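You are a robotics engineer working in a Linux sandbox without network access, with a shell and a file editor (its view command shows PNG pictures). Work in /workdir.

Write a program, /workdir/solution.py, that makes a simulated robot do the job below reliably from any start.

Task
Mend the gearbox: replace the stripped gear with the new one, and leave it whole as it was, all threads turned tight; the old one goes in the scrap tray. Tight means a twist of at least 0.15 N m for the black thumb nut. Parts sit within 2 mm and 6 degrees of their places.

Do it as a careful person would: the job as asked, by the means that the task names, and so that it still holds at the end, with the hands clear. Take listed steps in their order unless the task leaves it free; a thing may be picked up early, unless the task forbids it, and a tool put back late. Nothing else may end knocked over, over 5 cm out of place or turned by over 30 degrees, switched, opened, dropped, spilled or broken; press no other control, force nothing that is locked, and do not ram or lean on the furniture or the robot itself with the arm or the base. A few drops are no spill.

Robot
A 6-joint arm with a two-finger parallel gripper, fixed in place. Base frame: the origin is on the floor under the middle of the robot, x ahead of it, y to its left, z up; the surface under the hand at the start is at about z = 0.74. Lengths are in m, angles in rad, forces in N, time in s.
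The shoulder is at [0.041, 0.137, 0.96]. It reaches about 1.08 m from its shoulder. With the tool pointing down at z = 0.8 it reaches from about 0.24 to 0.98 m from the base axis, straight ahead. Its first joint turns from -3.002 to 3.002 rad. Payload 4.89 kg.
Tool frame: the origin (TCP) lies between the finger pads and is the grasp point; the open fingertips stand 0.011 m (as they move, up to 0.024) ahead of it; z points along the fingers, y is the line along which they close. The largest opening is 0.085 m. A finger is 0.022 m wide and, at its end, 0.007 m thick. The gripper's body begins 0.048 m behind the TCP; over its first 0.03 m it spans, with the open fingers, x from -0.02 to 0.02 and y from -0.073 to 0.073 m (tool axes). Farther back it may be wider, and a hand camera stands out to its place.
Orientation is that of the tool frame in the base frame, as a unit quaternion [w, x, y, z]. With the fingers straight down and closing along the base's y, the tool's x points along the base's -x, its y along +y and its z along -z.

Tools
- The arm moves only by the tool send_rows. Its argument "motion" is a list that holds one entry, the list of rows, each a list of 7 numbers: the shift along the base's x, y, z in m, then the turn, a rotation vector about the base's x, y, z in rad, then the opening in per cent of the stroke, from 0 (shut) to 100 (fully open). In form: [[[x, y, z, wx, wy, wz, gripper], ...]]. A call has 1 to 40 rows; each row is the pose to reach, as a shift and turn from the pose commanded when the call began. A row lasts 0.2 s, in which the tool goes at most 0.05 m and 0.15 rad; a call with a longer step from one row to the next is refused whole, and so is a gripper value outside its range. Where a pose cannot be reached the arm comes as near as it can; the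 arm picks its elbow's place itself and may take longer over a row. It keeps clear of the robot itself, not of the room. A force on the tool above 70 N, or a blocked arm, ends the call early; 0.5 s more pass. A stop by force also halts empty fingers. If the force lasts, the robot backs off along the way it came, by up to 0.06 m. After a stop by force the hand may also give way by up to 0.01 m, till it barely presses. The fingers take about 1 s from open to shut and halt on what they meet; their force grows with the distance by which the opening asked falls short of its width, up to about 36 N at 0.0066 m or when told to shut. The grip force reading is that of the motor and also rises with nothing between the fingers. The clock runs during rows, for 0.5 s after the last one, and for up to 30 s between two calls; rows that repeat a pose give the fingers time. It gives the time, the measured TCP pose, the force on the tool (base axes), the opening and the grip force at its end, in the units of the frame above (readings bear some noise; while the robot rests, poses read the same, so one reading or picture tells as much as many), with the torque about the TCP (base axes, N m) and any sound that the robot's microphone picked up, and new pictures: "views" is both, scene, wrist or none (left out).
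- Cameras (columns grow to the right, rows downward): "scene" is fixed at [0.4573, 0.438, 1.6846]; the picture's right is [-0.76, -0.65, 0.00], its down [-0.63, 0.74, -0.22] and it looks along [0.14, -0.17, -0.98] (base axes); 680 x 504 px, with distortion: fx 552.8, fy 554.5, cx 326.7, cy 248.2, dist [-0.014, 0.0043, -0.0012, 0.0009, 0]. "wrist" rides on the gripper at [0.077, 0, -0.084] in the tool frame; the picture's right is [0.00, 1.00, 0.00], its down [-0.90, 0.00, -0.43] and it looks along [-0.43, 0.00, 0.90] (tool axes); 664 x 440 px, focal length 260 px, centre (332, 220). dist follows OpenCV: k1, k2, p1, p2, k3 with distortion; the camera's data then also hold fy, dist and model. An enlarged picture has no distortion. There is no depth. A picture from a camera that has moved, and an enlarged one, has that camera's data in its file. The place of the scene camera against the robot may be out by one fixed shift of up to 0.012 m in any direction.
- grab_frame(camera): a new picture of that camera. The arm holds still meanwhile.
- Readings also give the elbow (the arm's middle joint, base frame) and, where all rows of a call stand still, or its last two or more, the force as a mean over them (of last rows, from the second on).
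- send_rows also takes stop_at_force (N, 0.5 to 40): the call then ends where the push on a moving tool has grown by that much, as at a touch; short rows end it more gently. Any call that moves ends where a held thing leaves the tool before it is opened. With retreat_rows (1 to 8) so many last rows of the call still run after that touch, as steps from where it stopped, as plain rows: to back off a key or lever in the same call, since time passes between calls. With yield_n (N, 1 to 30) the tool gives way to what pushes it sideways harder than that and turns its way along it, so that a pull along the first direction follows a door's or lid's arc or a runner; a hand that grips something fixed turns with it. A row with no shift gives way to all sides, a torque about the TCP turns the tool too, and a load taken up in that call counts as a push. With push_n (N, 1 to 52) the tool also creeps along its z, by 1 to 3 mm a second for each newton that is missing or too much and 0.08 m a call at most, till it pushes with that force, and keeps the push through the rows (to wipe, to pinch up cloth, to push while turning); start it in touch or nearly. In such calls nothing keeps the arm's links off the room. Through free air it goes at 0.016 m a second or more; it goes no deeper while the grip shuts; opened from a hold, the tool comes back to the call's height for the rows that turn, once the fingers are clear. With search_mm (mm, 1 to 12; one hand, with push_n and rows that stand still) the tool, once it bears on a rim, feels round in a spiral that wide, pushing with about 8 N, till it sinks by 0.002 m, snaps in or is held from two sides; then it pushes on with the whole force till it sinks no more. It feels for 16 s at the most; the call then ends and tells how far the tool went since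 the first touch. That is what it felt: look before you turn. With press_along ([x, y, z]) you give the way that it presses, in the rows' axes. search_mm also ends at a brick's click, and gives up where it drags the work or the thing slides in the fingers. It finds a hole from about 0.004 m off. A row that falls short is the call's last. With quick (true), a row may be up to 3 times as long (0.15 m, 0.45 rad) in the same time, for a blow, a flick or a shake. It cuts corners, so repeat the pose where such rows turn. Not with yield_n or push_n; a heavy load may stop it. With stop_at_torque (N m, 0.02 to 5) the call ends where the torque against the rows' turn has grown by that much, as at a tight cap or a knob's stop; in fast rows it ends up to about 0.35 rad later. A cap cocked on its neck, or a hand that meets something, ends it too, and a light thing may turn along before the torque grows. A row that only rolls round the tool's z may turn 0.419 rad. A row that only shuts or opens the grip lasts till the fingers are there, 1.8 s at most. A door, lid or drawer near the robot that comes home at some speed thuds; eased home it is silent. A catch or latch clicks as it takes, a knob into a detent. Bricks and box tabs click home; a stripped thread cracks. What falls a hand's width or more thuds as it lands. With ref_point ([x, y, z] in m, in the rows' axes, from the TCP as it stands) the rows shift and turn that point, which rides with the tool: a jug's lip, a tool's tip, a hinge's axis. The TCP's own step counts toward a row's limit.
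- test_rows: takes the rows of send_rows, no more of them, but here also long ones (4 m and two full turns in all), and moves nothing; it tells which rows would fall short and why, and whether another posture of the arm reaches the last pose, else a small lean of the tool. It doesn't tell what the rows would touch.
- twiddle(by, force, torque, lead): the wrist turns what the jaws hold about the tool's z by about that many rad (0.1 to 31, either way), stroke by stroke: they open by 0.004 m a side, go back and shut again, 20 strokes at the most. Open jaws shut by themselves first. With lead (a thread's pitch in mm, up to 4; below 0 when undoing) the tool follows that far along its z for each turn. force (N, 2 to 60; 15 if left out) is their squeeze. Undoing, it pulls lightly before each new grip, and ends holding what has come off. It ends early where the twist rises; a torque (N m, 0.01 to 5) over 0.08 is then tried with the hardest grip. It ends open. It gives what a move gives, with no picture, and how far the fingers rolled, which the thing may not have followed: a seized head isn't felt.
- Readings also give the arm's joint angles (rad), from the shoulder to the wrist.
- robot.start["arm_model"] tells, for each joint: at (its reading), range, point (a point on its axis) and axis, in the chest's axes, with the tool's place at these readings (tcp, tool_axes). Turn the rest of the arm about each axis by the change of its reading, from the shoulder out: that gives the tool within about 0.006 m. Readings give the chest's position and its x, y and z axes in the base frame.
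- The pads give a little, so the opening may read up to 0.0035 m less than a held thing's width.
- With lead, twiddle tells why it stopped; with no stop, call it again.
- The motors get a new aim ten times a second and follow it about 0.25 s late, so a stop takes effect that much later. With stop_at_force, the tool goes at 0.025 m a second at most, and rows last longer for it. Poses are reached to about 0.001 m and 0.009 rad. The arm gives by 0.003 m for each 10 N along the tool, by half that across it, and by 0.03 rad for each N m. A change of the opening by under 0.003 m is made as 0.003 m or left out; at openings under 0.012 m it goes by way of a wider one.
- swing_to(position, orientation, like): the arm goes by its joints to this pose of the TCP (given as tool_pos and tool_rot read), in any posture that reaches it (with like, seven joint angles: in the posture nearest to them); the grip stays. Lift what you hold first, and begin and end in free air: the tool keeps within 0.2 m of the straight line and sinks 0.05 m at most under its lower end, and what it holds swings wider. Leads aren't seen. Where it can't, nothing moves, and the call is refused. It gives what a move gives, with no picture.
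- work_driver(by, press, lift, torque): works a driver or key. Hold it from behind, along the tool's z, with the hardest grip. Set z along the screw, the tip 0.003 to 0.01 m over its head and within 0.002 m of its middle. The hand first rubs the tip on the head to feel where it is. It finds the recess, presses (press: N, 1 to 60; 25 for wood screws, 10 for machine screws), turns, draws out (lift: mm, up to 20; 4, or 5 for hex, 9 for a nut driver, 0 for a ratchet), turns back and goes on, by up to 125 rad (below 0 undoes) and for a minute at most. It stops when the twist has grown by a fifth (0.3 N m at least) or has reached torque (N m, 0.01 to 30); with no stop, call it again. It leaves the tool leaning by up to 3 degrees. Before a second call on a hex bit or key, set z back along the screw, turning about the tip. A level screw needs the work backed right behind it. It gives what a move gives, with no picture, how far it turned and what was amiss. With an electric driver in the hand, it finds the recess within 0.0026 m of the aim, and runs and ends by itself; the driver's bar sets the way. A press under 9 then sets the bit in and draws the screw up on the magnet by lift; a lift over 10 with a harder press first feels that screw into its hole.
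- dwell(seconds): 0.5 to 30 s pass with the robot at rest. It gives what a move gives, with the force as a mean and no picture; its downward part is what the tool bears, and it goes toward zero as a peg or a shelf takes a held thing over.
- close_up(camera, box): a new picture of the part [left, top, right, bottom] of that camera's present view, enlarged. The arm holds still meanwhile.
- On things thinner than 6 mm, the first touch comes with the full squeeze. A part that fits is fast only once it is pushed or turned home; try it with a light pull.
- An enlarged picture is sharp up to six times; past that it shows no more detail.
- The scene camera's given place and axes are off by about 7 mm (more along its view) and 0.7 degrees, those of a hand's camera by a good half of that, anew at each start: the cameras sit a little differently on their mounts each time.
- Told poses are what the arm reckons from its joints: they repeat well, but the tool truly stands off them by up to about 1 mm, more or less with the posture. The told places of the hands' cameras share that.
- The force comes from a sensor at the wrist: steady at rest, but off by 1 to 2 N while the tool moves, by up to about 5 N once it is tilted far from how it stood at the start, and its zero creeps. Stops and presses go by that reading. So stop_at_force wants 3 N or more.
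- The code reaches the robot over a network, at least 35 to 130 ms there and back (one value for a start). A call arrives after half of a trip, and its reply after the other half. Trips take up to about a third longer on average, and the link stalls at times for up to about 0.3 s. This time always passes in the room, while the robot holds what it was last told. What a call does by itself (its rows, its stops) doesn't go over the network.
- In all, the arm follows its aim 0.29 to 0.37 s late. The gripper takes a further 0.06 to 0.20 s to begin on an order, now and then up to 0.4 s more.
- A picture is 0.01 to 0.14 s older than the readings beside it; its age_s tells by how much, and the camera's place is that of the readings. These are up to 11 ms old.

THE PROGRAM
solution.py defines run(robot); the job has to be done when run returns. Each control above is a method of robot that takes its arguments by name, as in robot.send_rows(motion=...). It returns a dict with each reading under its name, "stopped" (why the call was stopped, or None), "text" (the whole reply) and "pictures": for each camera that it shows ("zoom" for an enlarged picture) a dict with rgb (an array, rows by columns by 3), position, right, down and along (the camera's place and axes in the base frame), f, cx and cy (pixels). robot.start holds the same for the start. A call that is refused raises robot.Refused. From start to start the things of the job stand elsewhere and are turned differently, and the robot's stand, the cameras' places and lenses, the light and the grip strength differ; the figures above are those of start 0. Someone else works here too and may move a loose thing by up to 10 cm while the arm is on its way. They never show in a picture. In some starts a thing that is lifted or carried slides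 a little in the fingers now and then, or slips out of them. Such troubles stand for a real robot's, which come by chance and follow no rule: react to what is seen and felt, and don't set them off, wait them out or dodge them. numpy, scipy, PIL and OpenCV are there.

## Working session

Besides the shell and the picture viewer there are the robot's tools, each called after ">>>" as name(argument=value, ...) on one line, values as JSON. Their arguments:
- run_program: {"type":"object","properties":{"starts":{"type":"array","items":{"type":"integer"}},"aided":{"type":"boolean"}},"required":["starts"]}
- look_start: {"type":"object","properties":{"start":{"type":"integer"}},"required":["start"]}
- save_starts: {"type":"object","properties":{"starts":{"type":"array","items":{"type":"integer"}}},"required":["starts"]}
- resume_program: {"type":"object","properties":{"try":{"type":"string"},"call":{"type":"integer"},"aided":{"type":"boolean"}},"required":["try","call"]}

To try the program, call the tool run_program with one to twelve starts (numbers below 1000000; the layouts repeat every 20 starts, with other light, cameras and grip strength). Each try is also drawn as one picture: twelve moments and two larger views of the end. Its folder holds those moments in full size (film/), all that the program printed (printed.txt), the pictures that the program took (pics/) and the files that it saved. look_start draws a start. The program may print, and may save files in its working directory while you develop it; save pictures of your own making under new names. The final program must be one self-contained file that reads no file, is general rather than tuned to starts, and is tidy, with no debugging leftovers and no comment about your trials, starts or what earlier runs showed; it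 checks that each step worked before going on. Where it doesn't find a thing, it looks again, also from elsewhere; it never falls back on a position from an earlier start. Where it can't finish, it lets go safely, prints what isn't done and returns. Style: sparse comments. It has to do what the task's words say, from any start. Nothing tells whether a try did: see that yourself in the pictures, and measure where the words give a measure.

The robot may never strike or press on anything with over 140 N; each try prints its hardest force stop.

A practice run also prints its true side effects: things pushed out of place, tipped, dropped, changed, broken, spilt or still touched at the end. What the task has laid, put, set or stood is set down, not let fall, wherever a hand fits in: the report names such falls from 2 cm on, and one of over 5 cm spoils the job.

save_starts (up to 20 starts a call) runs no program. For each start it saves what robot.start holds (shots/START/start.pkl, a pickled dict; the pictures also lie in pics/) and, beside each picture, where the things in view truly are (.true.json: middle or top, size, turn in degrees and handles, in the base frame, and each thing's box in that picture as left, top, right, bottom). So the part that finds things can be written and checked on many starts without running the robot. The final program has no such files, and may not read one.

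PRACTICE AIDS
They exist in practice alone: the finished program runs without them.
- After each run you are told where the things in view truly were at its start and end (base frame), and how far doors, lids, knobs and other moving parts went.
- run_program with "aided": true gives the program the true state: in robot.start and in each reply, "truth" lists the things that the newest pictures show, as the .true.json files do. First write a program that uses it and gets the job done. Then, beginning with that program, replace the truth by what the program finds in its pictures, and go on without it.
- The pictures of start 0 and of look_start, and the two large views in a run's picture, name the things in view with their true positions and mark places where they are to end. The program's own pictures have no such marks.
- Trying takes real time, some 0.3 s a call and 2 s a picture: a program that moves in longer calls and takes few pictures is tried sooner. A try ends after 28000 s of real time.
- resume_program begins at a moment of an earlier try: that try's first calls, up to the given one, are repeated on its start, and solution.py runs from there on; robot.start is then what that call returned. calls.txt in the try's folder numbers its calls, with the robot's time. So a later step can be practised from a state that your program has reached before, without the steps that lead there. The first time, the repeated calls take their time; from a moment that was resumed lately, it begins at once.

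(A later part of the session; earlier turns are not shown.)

>>> run_program(starts=[85,86,87,88,89,90,91,92,93,94,95,96])

```text
start 85: the program ran to its end; ended at 784 s after 450 calls; force stops 0; side effects: none; picture: runs/038_start85/film.png
truly, at the start (base frame, m): new gear middle [0.657, 0.083, 0.757], turned -90.0 degrees; blue gear middle [0.617, 0.34, 0.806], turned -90.0 degrees; red drum gear middle [0.617, 0.303, 0.813], turned -90.0 degrees; top bar middle [0.617, 0.35, 0.824], turned -90.0 degrees; black thumb nut middle [0.617, 0.44, 0.834], turned -90.0 degrees; black thumb nut middle [0.617, 0.26, 0.834], turned -90.0 degrees; stripped gear middle [0.618, 0.376, 0.799], turned -90.0 degrees; scrap top [0.598, 0.526, 0.753], turned -7.0 degrees; gearbox frame middle [0.617, 0.35, 0.793], turned -90.0 degrees; motor pinion middle [0.617, 0.413, 0.794], turned to -0.0 degrees (shut 0.0, open 360.0); gearbox project board middle [0.632, 0.35, 0.75], turned -90.0 degrees; gearbox leaflet middle [0.9, 0.35, 0.873], turned -90.0 degrees
truly, at the end (base frame, m): new gear middle [0.616, 0.377, 0.799], turned -90.0 degrees; blue gear middle [0.617, 0.34, 0.806], turned -90.0 degrees; red drum gear middle [0.617, 0.304, 0.813], turned -90.0 degrees; top bar middle [0.617, 0.35, 0.824], turned -90.0 degrees; black thumb nut middle [0.616, 0.44, 0.834], turned -112.0 degrees; black thumb nut middle [0.617, 0.26, 0.834], turned -104.0 degrees; stripped gear middle [0.596, 0.523, 0.761], turned 154.0 degrees; scrap top [0.598, 0.526, 0.753], turned -7.0 degrees; motor pinion middle [0.616, 0.413, 0.794], turned to -0.0 degrees (shut 0.0, open 360.0); gearbox frame middle [0.617, 0.35, 0.793], turned -90.0 degrees; gearbox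 project board middle [0.632, 0.35, 0.75], turned -90.0 degrees; scrap tray middle [0.598, 0.526, 0.759], turned -7.0 degrees; gearbox leaflet middle [0.9, 0.35, 0.873], turned -90.0 degrees
truly, parts that move: motor pinion turns from 0 (shut) to 360 (open) degrees: -0 at the start, -0 to -0 on the way, -0 at the end
The nut at the drum end is tight at 0.31 N m after 6.0 turns.
The nut at the motor end is tight at 0.30 N m after 6.0 turns.
The gearbox is mended.

start 86: the program ran to its end; ended at 828 s after 447 calls; force stops 0; side effects: none; picture: runs/038_start86/film.png
truly, at the start (base frame, m): new gear middle [0.667, 0.165, 0.757], turned -139.0 degrees; blue gear middle [0.617, 0.44, 0.806], turned -90.0 degrees; red drum gear middle [0.617, 0.403, 0.813], turned -90.0 degrees; top bar middle [0.617, 0.45, 0.824], turned -90.0 degrees; black thumb nut middle [0.617, 0.54, 0.834], turned -90.0 degrees; black thumb nut middle [0.617, 0.36, 0.834], turned -90.0 degrees; stripped gear middle [0.618, 0.476, 0.799], turned -90.0 degrees; scrap top [0.642, 0.695, 0.753], turned -90.0 degrees; teal club t-shirt middle [0.619, -0.081, 0.772], its own corners (two of the hem, then the upper outer ends) [[0.615, -0.002, 0.741], [0.623, -0.074, 0.741], [0.521, -0.13, 0.741], [0.696, -0.026, 0.741]], the middle of its top edge [0.597, -0.165, 0.745], 20% lying open; blue lead middle [0.835, -0.044, 0.743]; green lead middle [0.889, 0.145, 0.743]
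truly, at the end (base frame, m): new gear middle [0.617, 0.477, 0.799], turned -90.0 degrees; blue gear middle [0.617, 0.441, 0.806], turned -90.0 degrees; red drum gear middle [0.617, 0.404, 0.813], turned -90.0 degrees; top bar middle [0.617, 0.45, 0.824], turned -90.0 degrees; black thumb nut middle [0.617, 0.54, 0.834], turned -136.0 degrees; black thumb nut middle [0.617, 0.36, 0.834], turned -120.0 degrees; stripped gear middle [0.643, 0.697, 0.761], turned -88.0 degrees; scrap top [0.642, 0.695, 0.753], turned -90.0 degrees; motor pinion middle [0.617, 0.513, 0.794], turned to -0.0 degrees (shut 0.0, open 360.0); gearbox frame middle [0.617, 0.45, 0.793], turned -90.0 degrees; gearbox project board middle [0.632, 0.45, 0.75], turned -90.0 degrees; gearbox leaflet middle [0.9, 0.45, 0.873], turned -90.0 degrees; scrap tray middle [0.642, 0.695, 0.759], turned -90.0 degrees
truly, parts that move: motor pinion turns from 0 (shut) to 360 (open) degrees: -0 at the start, -0 to -0 on the way, -0 at the end
The new gear sits askew in the fingers.
The nut at the drum end is tight at 0.30 N m after 6.0 turns.
The nut at the motor end is tight at 0.32 N m after 6.0 turns.
The gearbox is mended.

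start 87: the program ran to its end; ended at 766 s after 424 calls; force stops 0; side effects: none; picture: runs/038_start87/film.png
truly, at the start (base frame, m): new gear middle [0.569, 0.148, 0.757], turned 31.0 degrees; blue gear middle [0.617, 0.34, 0.806], turned -90.0 degrees; red drum gear middle [0.617, 0.303, 0.813], turned -90.0 degrees; top bar middle [0.617, 0.35, 0.824], turned -90.0 degrees; black thumb nut middle [0.617, 0.44, 0.834], turned -90.0 degrees; black thumb nut middle [0.617, 0.26, 0.834], turned -90.0 degrees; stripped gear middle [0.618, 0.376, 0.799], turned -90.0 degrees; scrap top [0.642, 0.595, 0.753], turned -90.0 degrees
truly, at the end (base frame, m): new gear middle [0.618, 0.377, 0.799], turned 90.0 degrees; blue gear middle [0.618, 0.34, 0.806], turned -90.0 degrees; red drum gear middle [0.617, 0.304, 0.813], turned -90.0 degrees; top bar middle [0.618, 0.35, 0.824], turned -90.0 degrees; black thumb nut middle [0.618, 0.44, 0.834], turned -108.0 degrees; black thumb nut middle [0.617, 0.26, 0.834], turned -115.0 degrees; stripped gear middle [0.645, 0.594, 0.761], turned -87.0 degrees; scrap top [0.642, 0.595, 0.753], turned -90.0 degrees; motor pinion middle [0.618, 0.413, 0.794], turned to -0.0 degrees (shut 0.0, open 360.0); gearbox frame middle [0.617, 0.35, 0.793], turned -90.0 degrees; gearbox project board middle [0.632, 0.35, 0.75], turned -90.0 degrees; gearbox leaflet middle [0.9, 0.35, 0.873], turned -90.0 degrees; scrap tray middle [0.642, 0.595, 0.759], turned -90.0 degrees
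truly, parts that move: motor pinion turns from 0 (shut) to 360 (open) degrees: -0 at the start, -0 to -0 on the way, -0 at the end
The nut at the drum end is tight at 0.37 N m after 6.0 turns.
The nut at the motor end is tight at 0.32 N m after 6.0 turns.
The gearbox is mended.

start 88: the program ran to its end; ended at 905 s after 511 calls; force stops 0; side effects: none; picture: runs/038_start88/film.png
truly, at the start (base frame, m): new gear middle [0.713, 0.282, 0.757], turned 95.0 degrees; blue gear middle [0.717, 0.44, 0.806], turned -90.0 degrees; red drum gear middle [0.717, 0.404, 0.813], turned -90.0 degrees; top bar middle [0.717, 0.45, 0.824], turned -90.0 degrees; black thumb nut middle [0.717, 0.54, 0.834], turned -90.0 degrees; black thumb nut middle [0.717, 0.36, 0.834], turned -90.0 degrees; stripped gear middle [0.718, 0.477, 0.799], turned -90.0 degrees; scrap top [0.742, 0.695, 0.753], turned -90.0 degrees
truly, at the end (base frame, m): new gear middle [0.717, 0.476, 0.799], turned 90.0 degrees; blue gear middle [0.717, 0.44, 0.806], turned -90.0 degrees; red drum gear middle [0.717, 0.403, 0.813], turned 63.0 degrees; top bar middle [0.717, 0.449, 0.824], turned -90.0 degrees; black thumb nut middle [0.717, 0.54, 0.834], turned -118.0 degrees; black thumb nut middle [0.717, 0.36, 0.834], turned -123.0 degrees; stripped gear middle [0.741, 0.694, 0.761], turned -87.0 degrees; scrap top [0.742, 0.695, 0.753], turned -90.0 degrees; motor pinion middle [0.717, 0.513, 0.794], turned to -0.0 degrees (shut 0.0, open 360.0); gearbox frame middle [0.717, 0.45, 0.793], turned -90.0 degrees; gearbox project board middle [0.732, 0.45, 0.75], turned -90.0 degrees; gearbox leaflet middle [1.0, 0.45, 0.873], turned -90.0 degrees; scrap tray middle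 [0.742, 0.695, 0.759], turned -90.0 degrees
truly, parts that move: motor pinion turns from 0 (shut) to 360 (open) degrees: -0 at the start, -0 to -0 on the way, -0 at the end
The red gear slipped out of the fingers.
The red gear slipped out of the fingers.
The nut at the drum end is tight at 0.34 N m after 6.0 turns.
The nut at the motor end is tight at 0.34 N m after 6.0 turns.
The gearbox is mended.

start 89: the program ran to its end; ended at 729 s after 409 calls; force stops 0; side effects: none; picture: runs/038_start89/film.png
truly, at the start (base frame, m): new gear middle [0.458, 0.466, 0.757], turned 167.0 degrees; blue gear middle [0.302, 0.641, 0.806], turned -45.0 degrees; red drum gear middle [0.328, 0.616, 0.813], turned -45.0 degrees; top bar middle [0.295, 0.648, 0.824], turned -45.0 degrees; black thumb nut middle [0.231, 0.712, 0.834], turned -45.0 degrees; black thumb nut middle [0.359, 0.585, 0.834], turned -45.0 degrees; stripped gear middle [0.277, 0.668, 0.799], turned -45.0 degrees; scrap top [0.139, 0.839, 0.753], turned -45.0 degrees; motor pinion middle [0.25, 0.693, 0.794], turned to -0.0 degrees (shut 0.0, open 360.0); scrap tray middle [0.139, 0.839, 0.759], turned -45.0 degrees
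truly, at the end (base frame, m): new gear middle [0.276, 0.667, 0.799], turned 121.0 degrees; blue gear middle [0.302, 0.641, 0.806], turned -40.0 degrees; red drum gear middle [0.328, 0.615, 0.813], turned -47.0 degrees; top bar middle [0.295, 0.648, 0.824], turned -45.0 degrees; black thumb nut middle [0.231, 0.712, 0.834], turned -72.0 degrees; black thumb nut middle [0.358, 0.584, 0.834], turned -64.0 degrees; stripped gear middle [0.141, 0.84, 0.761], turned -45.0 degrees; scrap top [0.139, 0.84, 0.753], turned -45.0 degrees; gearbox frame middle [0.295, 0.648, 0.793], turned -45.0 degrees; gearbox project board middle [0.306, 0.659, 0.75], turned -45.0 degrees; gearbox leaflet middle [0.494, 0.86, 0.873], turned -44.0 degrees; scrap tray middle [0.139, 0.84, 0.759], turned -45.0 degrees
truly, parts that move: motor pinion turns from 0 (shut) to 360 (open) degrees: -0 at the start, -0 to -0 on the way, -0 at the end
The nut at the drum end is tight at 0.38 N m after 6.0 turns.
The nut at the motor end is tight at 0.29 N m after 6.0 turns.
The gearbox is mended.

start 90: the program ran to its end; ended at 712 s after 408 calls; force stops 0; side effects: none; picture: runs/038_start90/film.png
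truly, at the start (base frame, m): new gear middle [0.683, 0.198, 0.757], turned 141.0 degrees; blue gear middle [0.667, 0.39, 0.806], turned -90.0 degrees; red drum gear middle [0.667, 0.353, 0.813], turned -90.0 degrees; top bar middle [0.667, 0.4, 0.824], turned -90.0 degrees; black thumb nut middle [0.667, 0.49, 0.834], turned -90.0 degrees; black thumb nut middle [0.667, 0.31, 0.834], turned -90.0 degrees; stripped gear middle [0.668, 0.426, 0.799], turned -90.0 degrees; scrap top [0.68, 0.582, 0.753], turned 5.0 degrees
truly, at the end (base frame, m): new gear middle [0.667, 0.427, 0.799], turned 90.0 degrees; blue gear middle [0.667, 0.39, 0.806], turned -90.0 degrees; red drum gear middle [0.667, 0.354, 0.813], turned -90.0 degrees; top bar middle [0.668, 0.4, 0.824], turned -90.0 degrees; black thumb nut middle [0.667, 0.49, 0.834], turned -135.0 degrees; black thumb nut middle [0.667, 0.31, 0.834], turned -119.0 degrees; stripped gear middle [0.681, 0.583, 0.761], turned -54.0 degrees; scrap top [0.68, 0.582, 0.753], turned 5.0 degrees; gearbox frame middle [0.667, 0.4, 0.793], turned -90.0 degrees; gearbox project board middle [0.682, 0.4, 0.75], turned -90.0 degrees; gearbox leaflet middle [0.958, 0.47, 0.873], turned -91.0 degrees; scrap tray middle [0.68, 0.582, 0.759], turned 5.0 degrees
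truly, parts that move: motor pinion turns from 0 (shut) to 360 (open) degrees: -0 at the start, -0 to -0 on the way, 0 at the end
The nut at the drum end is tight at 0.31 N m after 6.0 turns.
The nut at the motor end is tight at 0.31 N m after 6.0 turns.
The gearbox is mended.

start 91: the program ran to its end; ended at 840 s after 461 calls; force stops 0; side effects: none; picture: runs/038_start91/film.png
truly, at the start (base frame, m): new gear middle [0.718, 0.069, 0.757], turned 124.0 degrees; blue gear middle [0.717, 0.29, 0.806], turned -90.0 degrees; red drum gear middle [0.717, 0.253, 0.813], turned -90.0 degrees; top bar middle [0.717, 0.3, 0.824], turned -90.0 degrees; black thumb nut middle [0.717, 0.39, 0.834], turned -90.0 degrees; black thumb nut middle [0.717, 0.21, 0.834], turned -90.0 degrees; stripped gear middle [0.718, 0.326, 0.799], turned -90.0 degrees; scrap top [0.708, 0.489, 0.753], turned -130.0 degrees; motor pinion middle [0.717, 0.363, 0.794], turned to -0.0 degrees (shut 0.0, open 360.0); scrap tray middle [0.708, 0.489, 0.759], turned -130.0 degrees; gearbox frame middle [0.717, 0.3, 0.793], turned -90.0 degrees; gearbox project board middle [0.732, 0.3, 0.75], turned -90.0 degrees
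truly, at the end (base frame, m): new gear middle [0.717, 0.326, 0.799], turned 90.0 degrees; blue gear middle [0.718, 0.29, 0.806], turned -90.0 degrees; red drum gear middle [0.718, 0.254, 0.813], turned -104.0 degrees; top bar middle [0.718, 0.3, 0.824], turned -90.0 degrees; black thumb nut middle [0.717, 0.39, 0.834], turned -123.0 degrees; black thumb nut middle [0.717, 0.21, 0.834], turned -108.0 degrees; stripped gear middle [0.71, 0.488, 0.761], turned -128.0 degrees; scrap top [0.708, 0.489, 0.753], turned -130.0 degrees; motor pinion middle [0.717, 0.363, 0.794], turned to -0.0 degrees (shut 0.0, open 360.0); gearbox frame middle [0.717, 0.3, 0.793], turned -90.0 degrees; gearbox project board middle [0.732, 0.3, 0.75], turned -90.0 degrees; scrap tray middle [0.708, 0.489, 0.759], turned -130.0 degrees; gearbox leaflet middle [1.0, 0.3, 0.873], turned -90.0 degrees
truly, parts that move: motor pinion turns from 0 (shut) to 360 (open) degrees: -0 at the start, -0 to -0 on the way, -0 at the end
The red gear slipped out of the fingers.
The nut at the drum end is tight at 0.30 N m after 6.0 turns.
The nut at the motor end is tight at 0.31 N m after 6.0 turns.
The gearbox is mended.

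start 92: the program ran to its end; ended at 740 s after 400 calls; force stops 0; side effects: none; picture: runs/038_start92/film.png
truly, at the start (base frame, m): new gear middle [0.587, 0.08, 0.757], turned 91.0 degrees; blue gear middle [0.617, 0.29, 0.806], turned -90.0 degrees; red drum gear middle [0.617, 0.254, 0.813], turned -90.0 degrees; top bar middle [0.617, 0.3, 0.824], turned -90.0 degrees; black thumb nut middle [0.617, 0.39, 0.834], turned -90.0 degrees; black thumb nut middle [0.617, 0.21, 0.834], turned -90.0 degrees; stripped gear middle [0.618, 0.327, 0.799], turned -90.0 degrees; scrap top [0.642, 0.545, 0.753], turned -90.0 degrees; motor pinion middle [0.617, 0.363, 0.794], turned to -0.0 degrees (shut 0.0, open 360.0); gearbox frame middle [0.617, 0.3, 0.793], turned -90.0 degrees; gearbox project board middle [0.632, 0.3, 0.75], turned -90.0 degrees; scrap tray middle [0.642, 0.545, 0.759], turned -90.0 degrees
truly, at the end (base frame, m): new gear middle [0.617, 0.326, 0.799], turned 76.0 degrees; blue gear middle [0.617, 0.29, 0.806], turned -85.0 degrees; red drum gear middle [0.617, 0.253, 0.813], turned -92.0 degrees; top bar middle [0.617, 0.3, 0.824], turned -90.0 degrees; black thumb nut middle [0.616, 0.39, 0.834], turned -126.0 degrees; black thumb nut middle [0.617, 0.21, 0.834], turned -109.0 degrees; stripped gear middle [0.642, 0.543, 0.761], turned -87.0 degrees; scrap top [0.642, 0.545, 0.753], turned -90.0 degrees; motor pinion middle [0.617, 0.363, 0.794], turned to -0.0 degrees (shut 0.0, open 360.0); gearbox frame middle [0.617, 0.3, 0.793], turned -90.0 degrees; gearbox project board middle [0.632, 0.3, 0.75], turned -90.0 degrees; gearbox leaflet middle [0.907, 0.298, 0.873], turned -91.0 degrees; scrap tray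 middle [0.642, 0.545, 0.759], turned -90.0 degrees
truly, parts that move: motor pinion turns from 0 (shut) to 360 (open) degrees: -0 at the start, -0 to -0 on the way, -0 at the end
The nut at the drum end is tight at 0.32 N m after 6.0 turns.
The nut at the motor end is tight at 0.33 N m after 6.0 turns.
The gearbox is mended.

start 93: the program ran to its end; ended at 726 s after 398 calls; force stops 0; side effects: none; picture: runs/038_start93/film.png
truly, at the start (base frame, m): new gear middle [0.641, 0.148, 0.757], turned -97.0 degrees; blue gear middle [0.617, 0.39, 0.806], turned -90.0 degrees; red drum gear middle [0.617, 0.354, 0.813], turned -90.0 degrees; top bar middle [0.617, 0.4, 0.824], turned -90.0 degrees; black thumb nut middle [0.617, 0.49, 0.834], turned -90.0 degrees; black thumb nut middle [0.617, 0.31, 0.834], turned -90.0 degrees; stripped gear middle [0.618, 0.427, 0.799], turned -90.0 degrees; scrap top [0.642, 0.645, 0.753], turned -90.0 degrees; motor pinion middle [0.617, 0.463, 0.794], turned to -0.0 degrees (shut 0.0, open 360.0); gearbox frame middle [0.617, 0.4, 0.793], turned -90.0 degrees; gearbox project board middle [0.632, 0.4, 0.75], turned -90.0 degrees; scrap tray middle [0.642, 0.645, 0.759], turned -90.0 degrees
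truly, at the end (base frame, m): new gear middle [0.616, 0.427, 0.799], turned -90.0 degrees; blue gear middle [0.616, 0.391, 0.806], turned -90.0 degrees; red drum gear middle [0.616, 0.354, 0.813], turned -90.0 degrees; top bar middle [0.616, 0.4, 0.824], turned -90.0 degrees; black thumb nut middle [0.616, 0.49, 0.834], turned -137.0 degrees; black thumb nut middle [0.616, 0.31, 0.834], turned -121.0 degrees; stripped gear middle [0.642, 0.643, 0.761], turned -89.0 degrees; scrap top [0.642, 0.645, 0.753], turned -90.0 degrees; motor pinion middle [0.616, 0.463, 0.794], turned to -0.0 degrees (shut 0.0, open 360.0); gearbox frame middle [0.616, 0.4, 0.793], turned -90.0 degrees; gearbox project board middle [0.632, 0.4, 0.75], turned -90.0 degrees; gearbox leaflet middle [0.904, 0.401, 0.873], turned -91.0 degrees; scrap tray middle [0.642, 0.645, 0.759], turned -90.0 degrees
truly, parts that move: motor pinion turns from 0 (shut) to 360 (open) degrees: -0 at the start, -0 to -0 on the way, -0 at the end
The nut at the drum end is tight at 0.31 N m after 6.0 turns.
The nut at the motor end is tight at 0.34 N m after 6.0 turns.
The gearbox is mended.

start 94: the program ran to its end; ended at 871 s after 475 calls; force stops 0; side effects: none; picture: runs/038_start94/film.png
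truly, at the start (base frame, m): new gear middle [0.595, 0.166, 0.757], turned 12.0 degrees; blue gear middle [0.617, 0.34, 0.806], turned -90.0 degrees; red drum gear middle [0.617, 0.303, 0.813], turned -90.0 degrees; top bar middle [0.617, 0.35, 0.824], turned -90.0 degrees; black thumb nut middle [0.617, 0.44, 0.834], turned -90.0 degrees; black thumb nut middle [0.617, 0.26, 0.834], turned -90.0 degrees; stripped gear middle [0.618, 0.376, 0.799], turned -90.0 degrees; scrap top [0.642, 0.595, 0.753], turned -90.0 degrees; gearbox frame middle [0.617, 0.35, 0.793], turned -90.0 degrees; gearbox project board middle [0.632, 0.35, 0.75], turned -90.0 degrees; motor pinion middle [0.617, 0.413, 0.794], turned to -0.0 degrees (shut 0.0, open 360.0); teal club t-shirt middle [0.619, -0.181, 0.772], its own corners (two of the hem, then the upper outer ends) [[0.615, -0.102, 0.741], [0.623, -0.174, 0.741], [0.521, -0.23, 0.741], [0.696, -0.126, 0.741]], the middle of its top edge [0.597, -0.265, 0.745], 20% lying open; gearbox leaflet middle [0.9, 0.35, 0.873], turned -90.0 degrees; green lead middle [0.889, 0.045, 0.743]
truly, at the end (base frame, m): new gear middle [0.617, 0.377, 0.799], turned 76.0 degrees; blue gear middle [0.617, 0.34, 0.806], turned -85.0 degrees; red drum gear middle [0.617, 0.304, 0.813], turned -92.0 degrees; top bar middle [0.617, 0.35, 0.824], turned -90.0 degrees; black thumb nut middle [0.617, 0.44, 0.834], turned -129.0 degrees; black thumb nut middle [0.616, 0.26, 0.834], turned -120.0 degrees; stripped gear middle [0.643, 0.593, 0.761], turned -166.0 degrees; scrap top [0.643, 0.595, 0.753], turned -90.0 degrees; motor pinion middle [0.617, 0.413, 0.794], turned to -0.0 degrees (shut 0.0, open 360.0); gearbox frame middle [0.617,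 0.35, 0.793], turned -90.0 degrees; gearbox project board middle [0.632, 0.35, 0.75], turned -90.0 degrees; gearbox leaflet middle [0.9, 0.35, 0.873], turned -90.0 degrees; scrap tray middle [0.643, 0.595, 0.759], turned -90.0 degrees
truly, parts that move: motor pinion turns from 0 (shut) to 360 (open) degrees: -0 at the start, -0 to -0 on the way, -0 at the end
The stripped gear slipped out of the fingers.
The stripped gear slipped out of the fingers.
The nut at the drum end is tight at 0.32 N m after 6.0 turns.
The nut at the motor end is tight at 0.29 N m after 6.0 turns.
The gearbox is mended.

start 95: the program ran to its end; ended at 719 s after 398 calls; force stops 0; side effects: none; picture: runs/038_start95/film.png
truly, at the start (base frame, m): new gear middle [0.657, 0.219, 0.757], turned -64.0 degrees; blue gear middle [0.617, 0.49, 0.806], turned -90.0 degrees; red drum gear middle [0.617, 0.453, 0.813], turned -90.0 degrees; top bar middle [0.617, 0.5, 0.824], turned -90.0 degrees; black thumb nut middle [0.617, 0.59, 0.834], turned -90.0 degrees; black thumb nut middle [0.617, 0.41, 0.834], turned -90.0 degrees; stripped gear middle [0.618, 0.526, 0.799], turned -90.0 degrees; scrap top [0.578, 0.681, 0.753], turned -11.0 degrees; teal club t-shirt middle [0.619, -0.031, 0.772], its own corners (two of the hem, then the upper outer ends) [[0.615, 0.048, 0.741], [0.623, -0.024, 0.741], [0.521, -0.08, 0.741], [0.696, 0.024, 0.741]], the middle of its top edge [0.597, -0.115, 0.745], 20% lying open; blue lead middle [0.835, 0.006, 0.743]; green lead middle [0.889, 0.195, 0.743]; blue plug middle [0.809, -0.103, 0.746], turned -180.0 degrees; gearbox frame middle [0.617, 0.5, 0.793], turned -90.0 degrees; gearbox project board middle [0.632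, 0.5, 0.75], turned -90.0 degrees
truly, at the end (base frame, m): new gear middle [0.616, 0.527, 0.799], turned -90.0 degrees; blue gear middle [0.616, 0.49, 0.806], turned -90.0 degrees; red drum gear middle [0.616, 0.454, 0.813], turned -90.0 degrees; top bar middle [0.617, 0.5, 0.824], turned -90.0 degrees; black thumb nut middle [0.616, 0.59, 0.834], turned -139.0 degrees; black thumb nut middle [0.616, 0.41, 0.834], turned -125.0 degrees; stripped gear middle [0.578, 0.68, 0.761], turned -113.0 degrees; scrap top [0.578, 0.681, 0.753], turned -11.0 degrees; motor pinion middle [0.616, 0.563, 0.794], turned to -0.0 degrees (shut 0.0, open 360.0); gearbox frame middle [0.616, 0.5, 0.793], turned -90.0 degrees; gearbox project board middle [0.632, 0.5, 0.75], turned -90.0 degrees; scrap tray middle [0.578, 0.681, 0.759], turned -11.0 degrees; gearbox leaflet middle [0.907, 0.484, 0.873], turned -92.0 degrees
truly, parts that move: motor pinion turns from 0 (shut) to 360 (open) degrees: -0 at the start, -0 to -0 on the way, -0 at the end
The nut at the drum end is tight at 0.37 N m after 6.0 turns.
The nut at the motor end is tight at 0.33 N m after 6.0 turns.
The gearbox is mended.

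start 96: the program ran to its end; ended at 827 s after 440 calls; force stops 0; side effects: none; picture: runs/038_start96/film.png
truly, at the start (base frame, m): new gear middle [0.681, 0.073, 0.757], turned 106.0 degrees; blue gear middle [0.667, 0.34, 0.806], turned -90.0 degrees; red drum gear middle [0.667, 0.303, 0.813], turned -90.0 degrees; top bar middle [0.667, 0.35, 0.824], turned -90.0 degrees; black thumb nut middle [0.667, 0.44, 0.834], turned -90.0 degrees; black thumb nut middle [0.667, 0.26, 0.834], turned -90.0 degrees; stripped gear middle [0.668, 0.376, 0.799], turned -90.0 degrees; scrap top [0.692, 0.595, 0.753], turned -90.0 degrees; motor pinion middle [0.667, 0.413, 0.794], turned to -0.0 degrees (shut 0.0, open 360.0); gearbox frame middle [0.667, 0.35, 0.793], turned -90.0 degrees; gearbox project board middle [0.682, 0.35, 0.75], turned -90.0 degrees; scrap tray middle [0.692, 0.595, 0.759], turned -90.0 degrees
truly, at the end (base frame, m): new gear middle [0.667, 0.377, 0.799], turned 90.0 degrees; blue gear middle [0.667, 0.341, 0.806], turned -90.0 degrees; red drum gear middle [0.667, 0.304, 0.813], turned -90.0 degrees; top bar middle [0.667, 0.35, 0.824], turned -90.0 degrees; black thumb nut middle [0.667, 0.44, 0.834], turned -135.0 degrees; black thumb nut middle [0.667, 0.26, 0.834], turned -115.0 degrees; stripped gear middle [0.692, 0.596, 0.761], turned -88.0 degrees; scrap top [0.692, 0.595, 0.753], turned -90.0 degrees; motor pinion middle [0.667, 0.413, 0.794], turned to -0.0 degrees (shut 0.0, open 360.0); gearbox frame middle [0.667, 0.35, 0.793], turned -90.0 degrees; gearbox project board middle [0.682, 0.35, 0.75], turned -90.0 degrees; gearbox leaflet middle [0.95, 0.35, 0.873], turned -90.0 degrees; scrap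 tray middle [0.692, 0.595, 0.759], turned -90.0 degrees
truly, parts that move: motor pinion turns from 0 (shut) to 360 (open) degrees: -0 at the start, -0 to -0 on the way, -0 at the end
The nut at the drum end is tight at 0.29 N m after 6.0 turns.
The nut at the motor end is tight at 0.32 N m after 6.0 turns.
The gearbox is mended.
```

View /workdir/runs/038_start88/film.png

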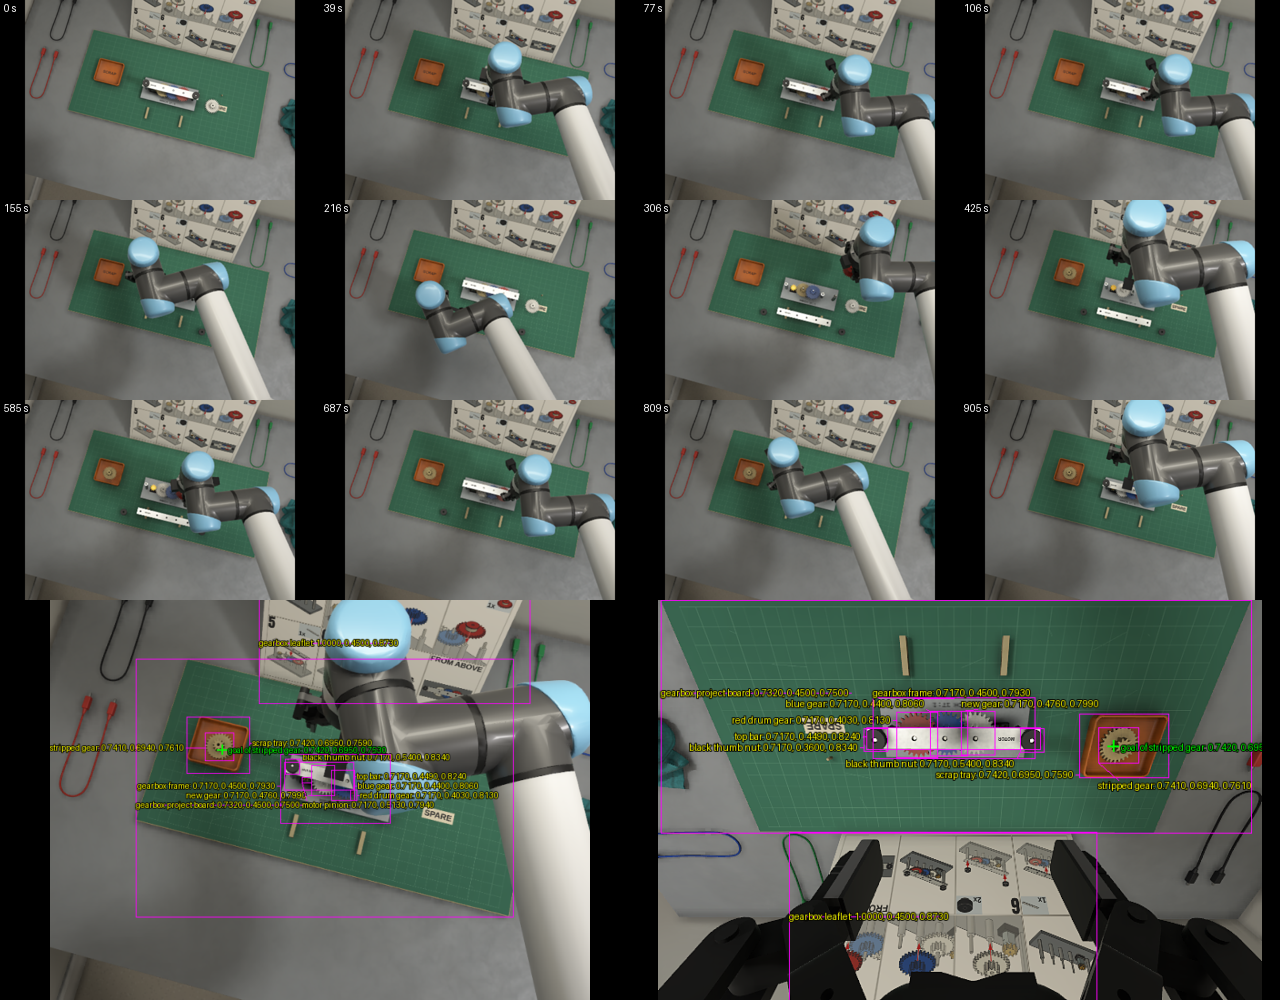

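View /workdir/runs/038_start94/film.png

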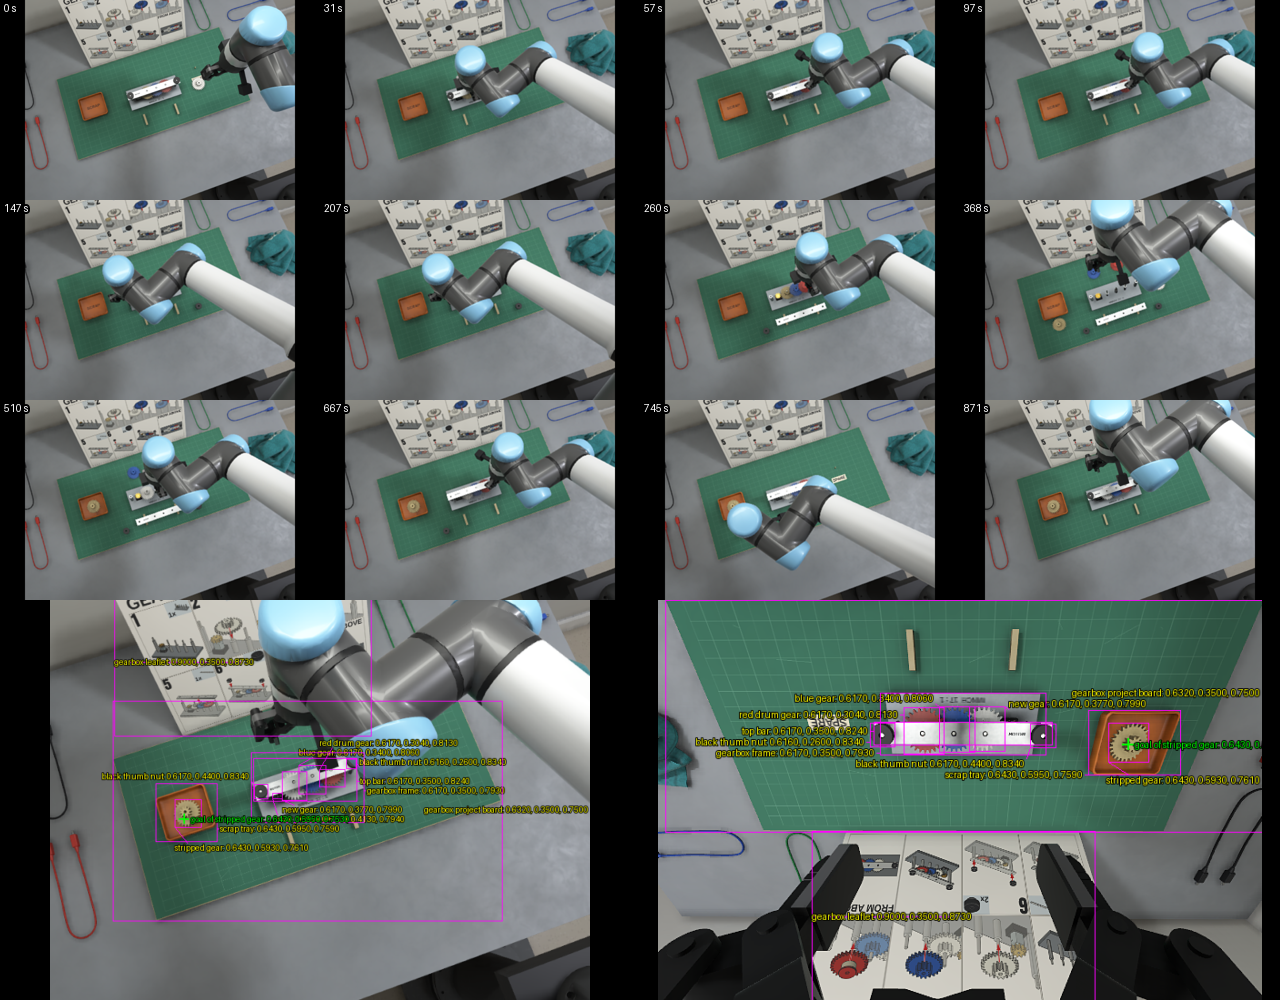

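```bash
cd /workdir && cp solution.py dev/candidate2.txt && ls runs/038_start88 && for s in 85 86 87 88 89 90 91 92 93 94 95 96; do echo "== $s"; cat runs/038_start$s/printed.txt; done; grep -n -i "thud\|crack\|fell\|left the tool\|leaves" runs/038_start*/calls.txt | head -30
```

```text
calls.txt
film
film.png
pics
printed.txt
solution.py
== 85
The nut at the drum end is tight at 0.31 N m after 6.0 turns.
The nut at the motor end is tight at 0.30 N m after 6.0 turns.
The gearbox is mended.
== 86
The new gear sits askew in the fingers.
The nut at the drum end is tight at 0.30 N m after 6.0 turns.
The nut at the motor end is tight at 0.32 N m after 6.0 turns.
The gearbox is mended.
== 87
The nut at the drum end is tight at 0.37 N m after 6.0 turns.
The nut at the motor end is tight at 0.32 N m after 6.0 turns.
The gearbox is mended.
== 88
The red gear slipped out of the fingers.
The red gear slipped out of the fingers.
The nut at the drum end is tight at 0.34 N m after 6.0 turns.
The nut at the motor end is tight at 0.34 N m after 6.0 turns.
The gearbox is mended.
== 89
The nut at the drum end is tight at 0.38 N m after 6.0 turns.
The nut at the motor end is tight at 0.29 N m after 6.0 turns.
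The gearbox is mended.
== 90
The nut at the drum end is tight at 0.31 N m after 6.0 turns.
The nut at the motor end is tight at 0.31 N m after 6.0 turns.
The gearbox is mended.
== 91
The red gear slipped out of the fingers.
The nut at the drum end is tight at 0.30 N m after 6.0 turns.
The nut at the motor end is tight at 0.31 N m after 6.0 turns.
The gearbox is mended.
== 92
The nut at the drum end is tight at 0.32 N m after 6.0 turns.
The nut at the motor end is tight at 0.33 N m after 6.0 turns.
The gearbox is mended.
== 93
The nut at the drum end is tight at 0.31 N m after 6.0 turns.
The nut at the motor end is tight at 0.34 N m after 6.0 turns.
The gearbox is mended.
== 94
The stripped gear slipped out of the fingers.
The stripped gear slipped out of the fingers.
The nut at the drum end is tight at 0.32 N m after 6.0 turns.
The nut at the motor end is tight at 0.29 N m after 6.0 turns.
The gearbox is mended.
== 95
The nut at the drum end is tight at 0.37 N m after 6.0 turns.
The nut at the motor end is tight at 0.33 N m after 6.0 turns.
The gearbox is mended.
== 96
The nut at the drum end is tight at 0.29 N m after 6.0 turns.
The nut at the motor end is tight at 0.32 N m after 6.0 turns.
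The gearbox is mended.
```

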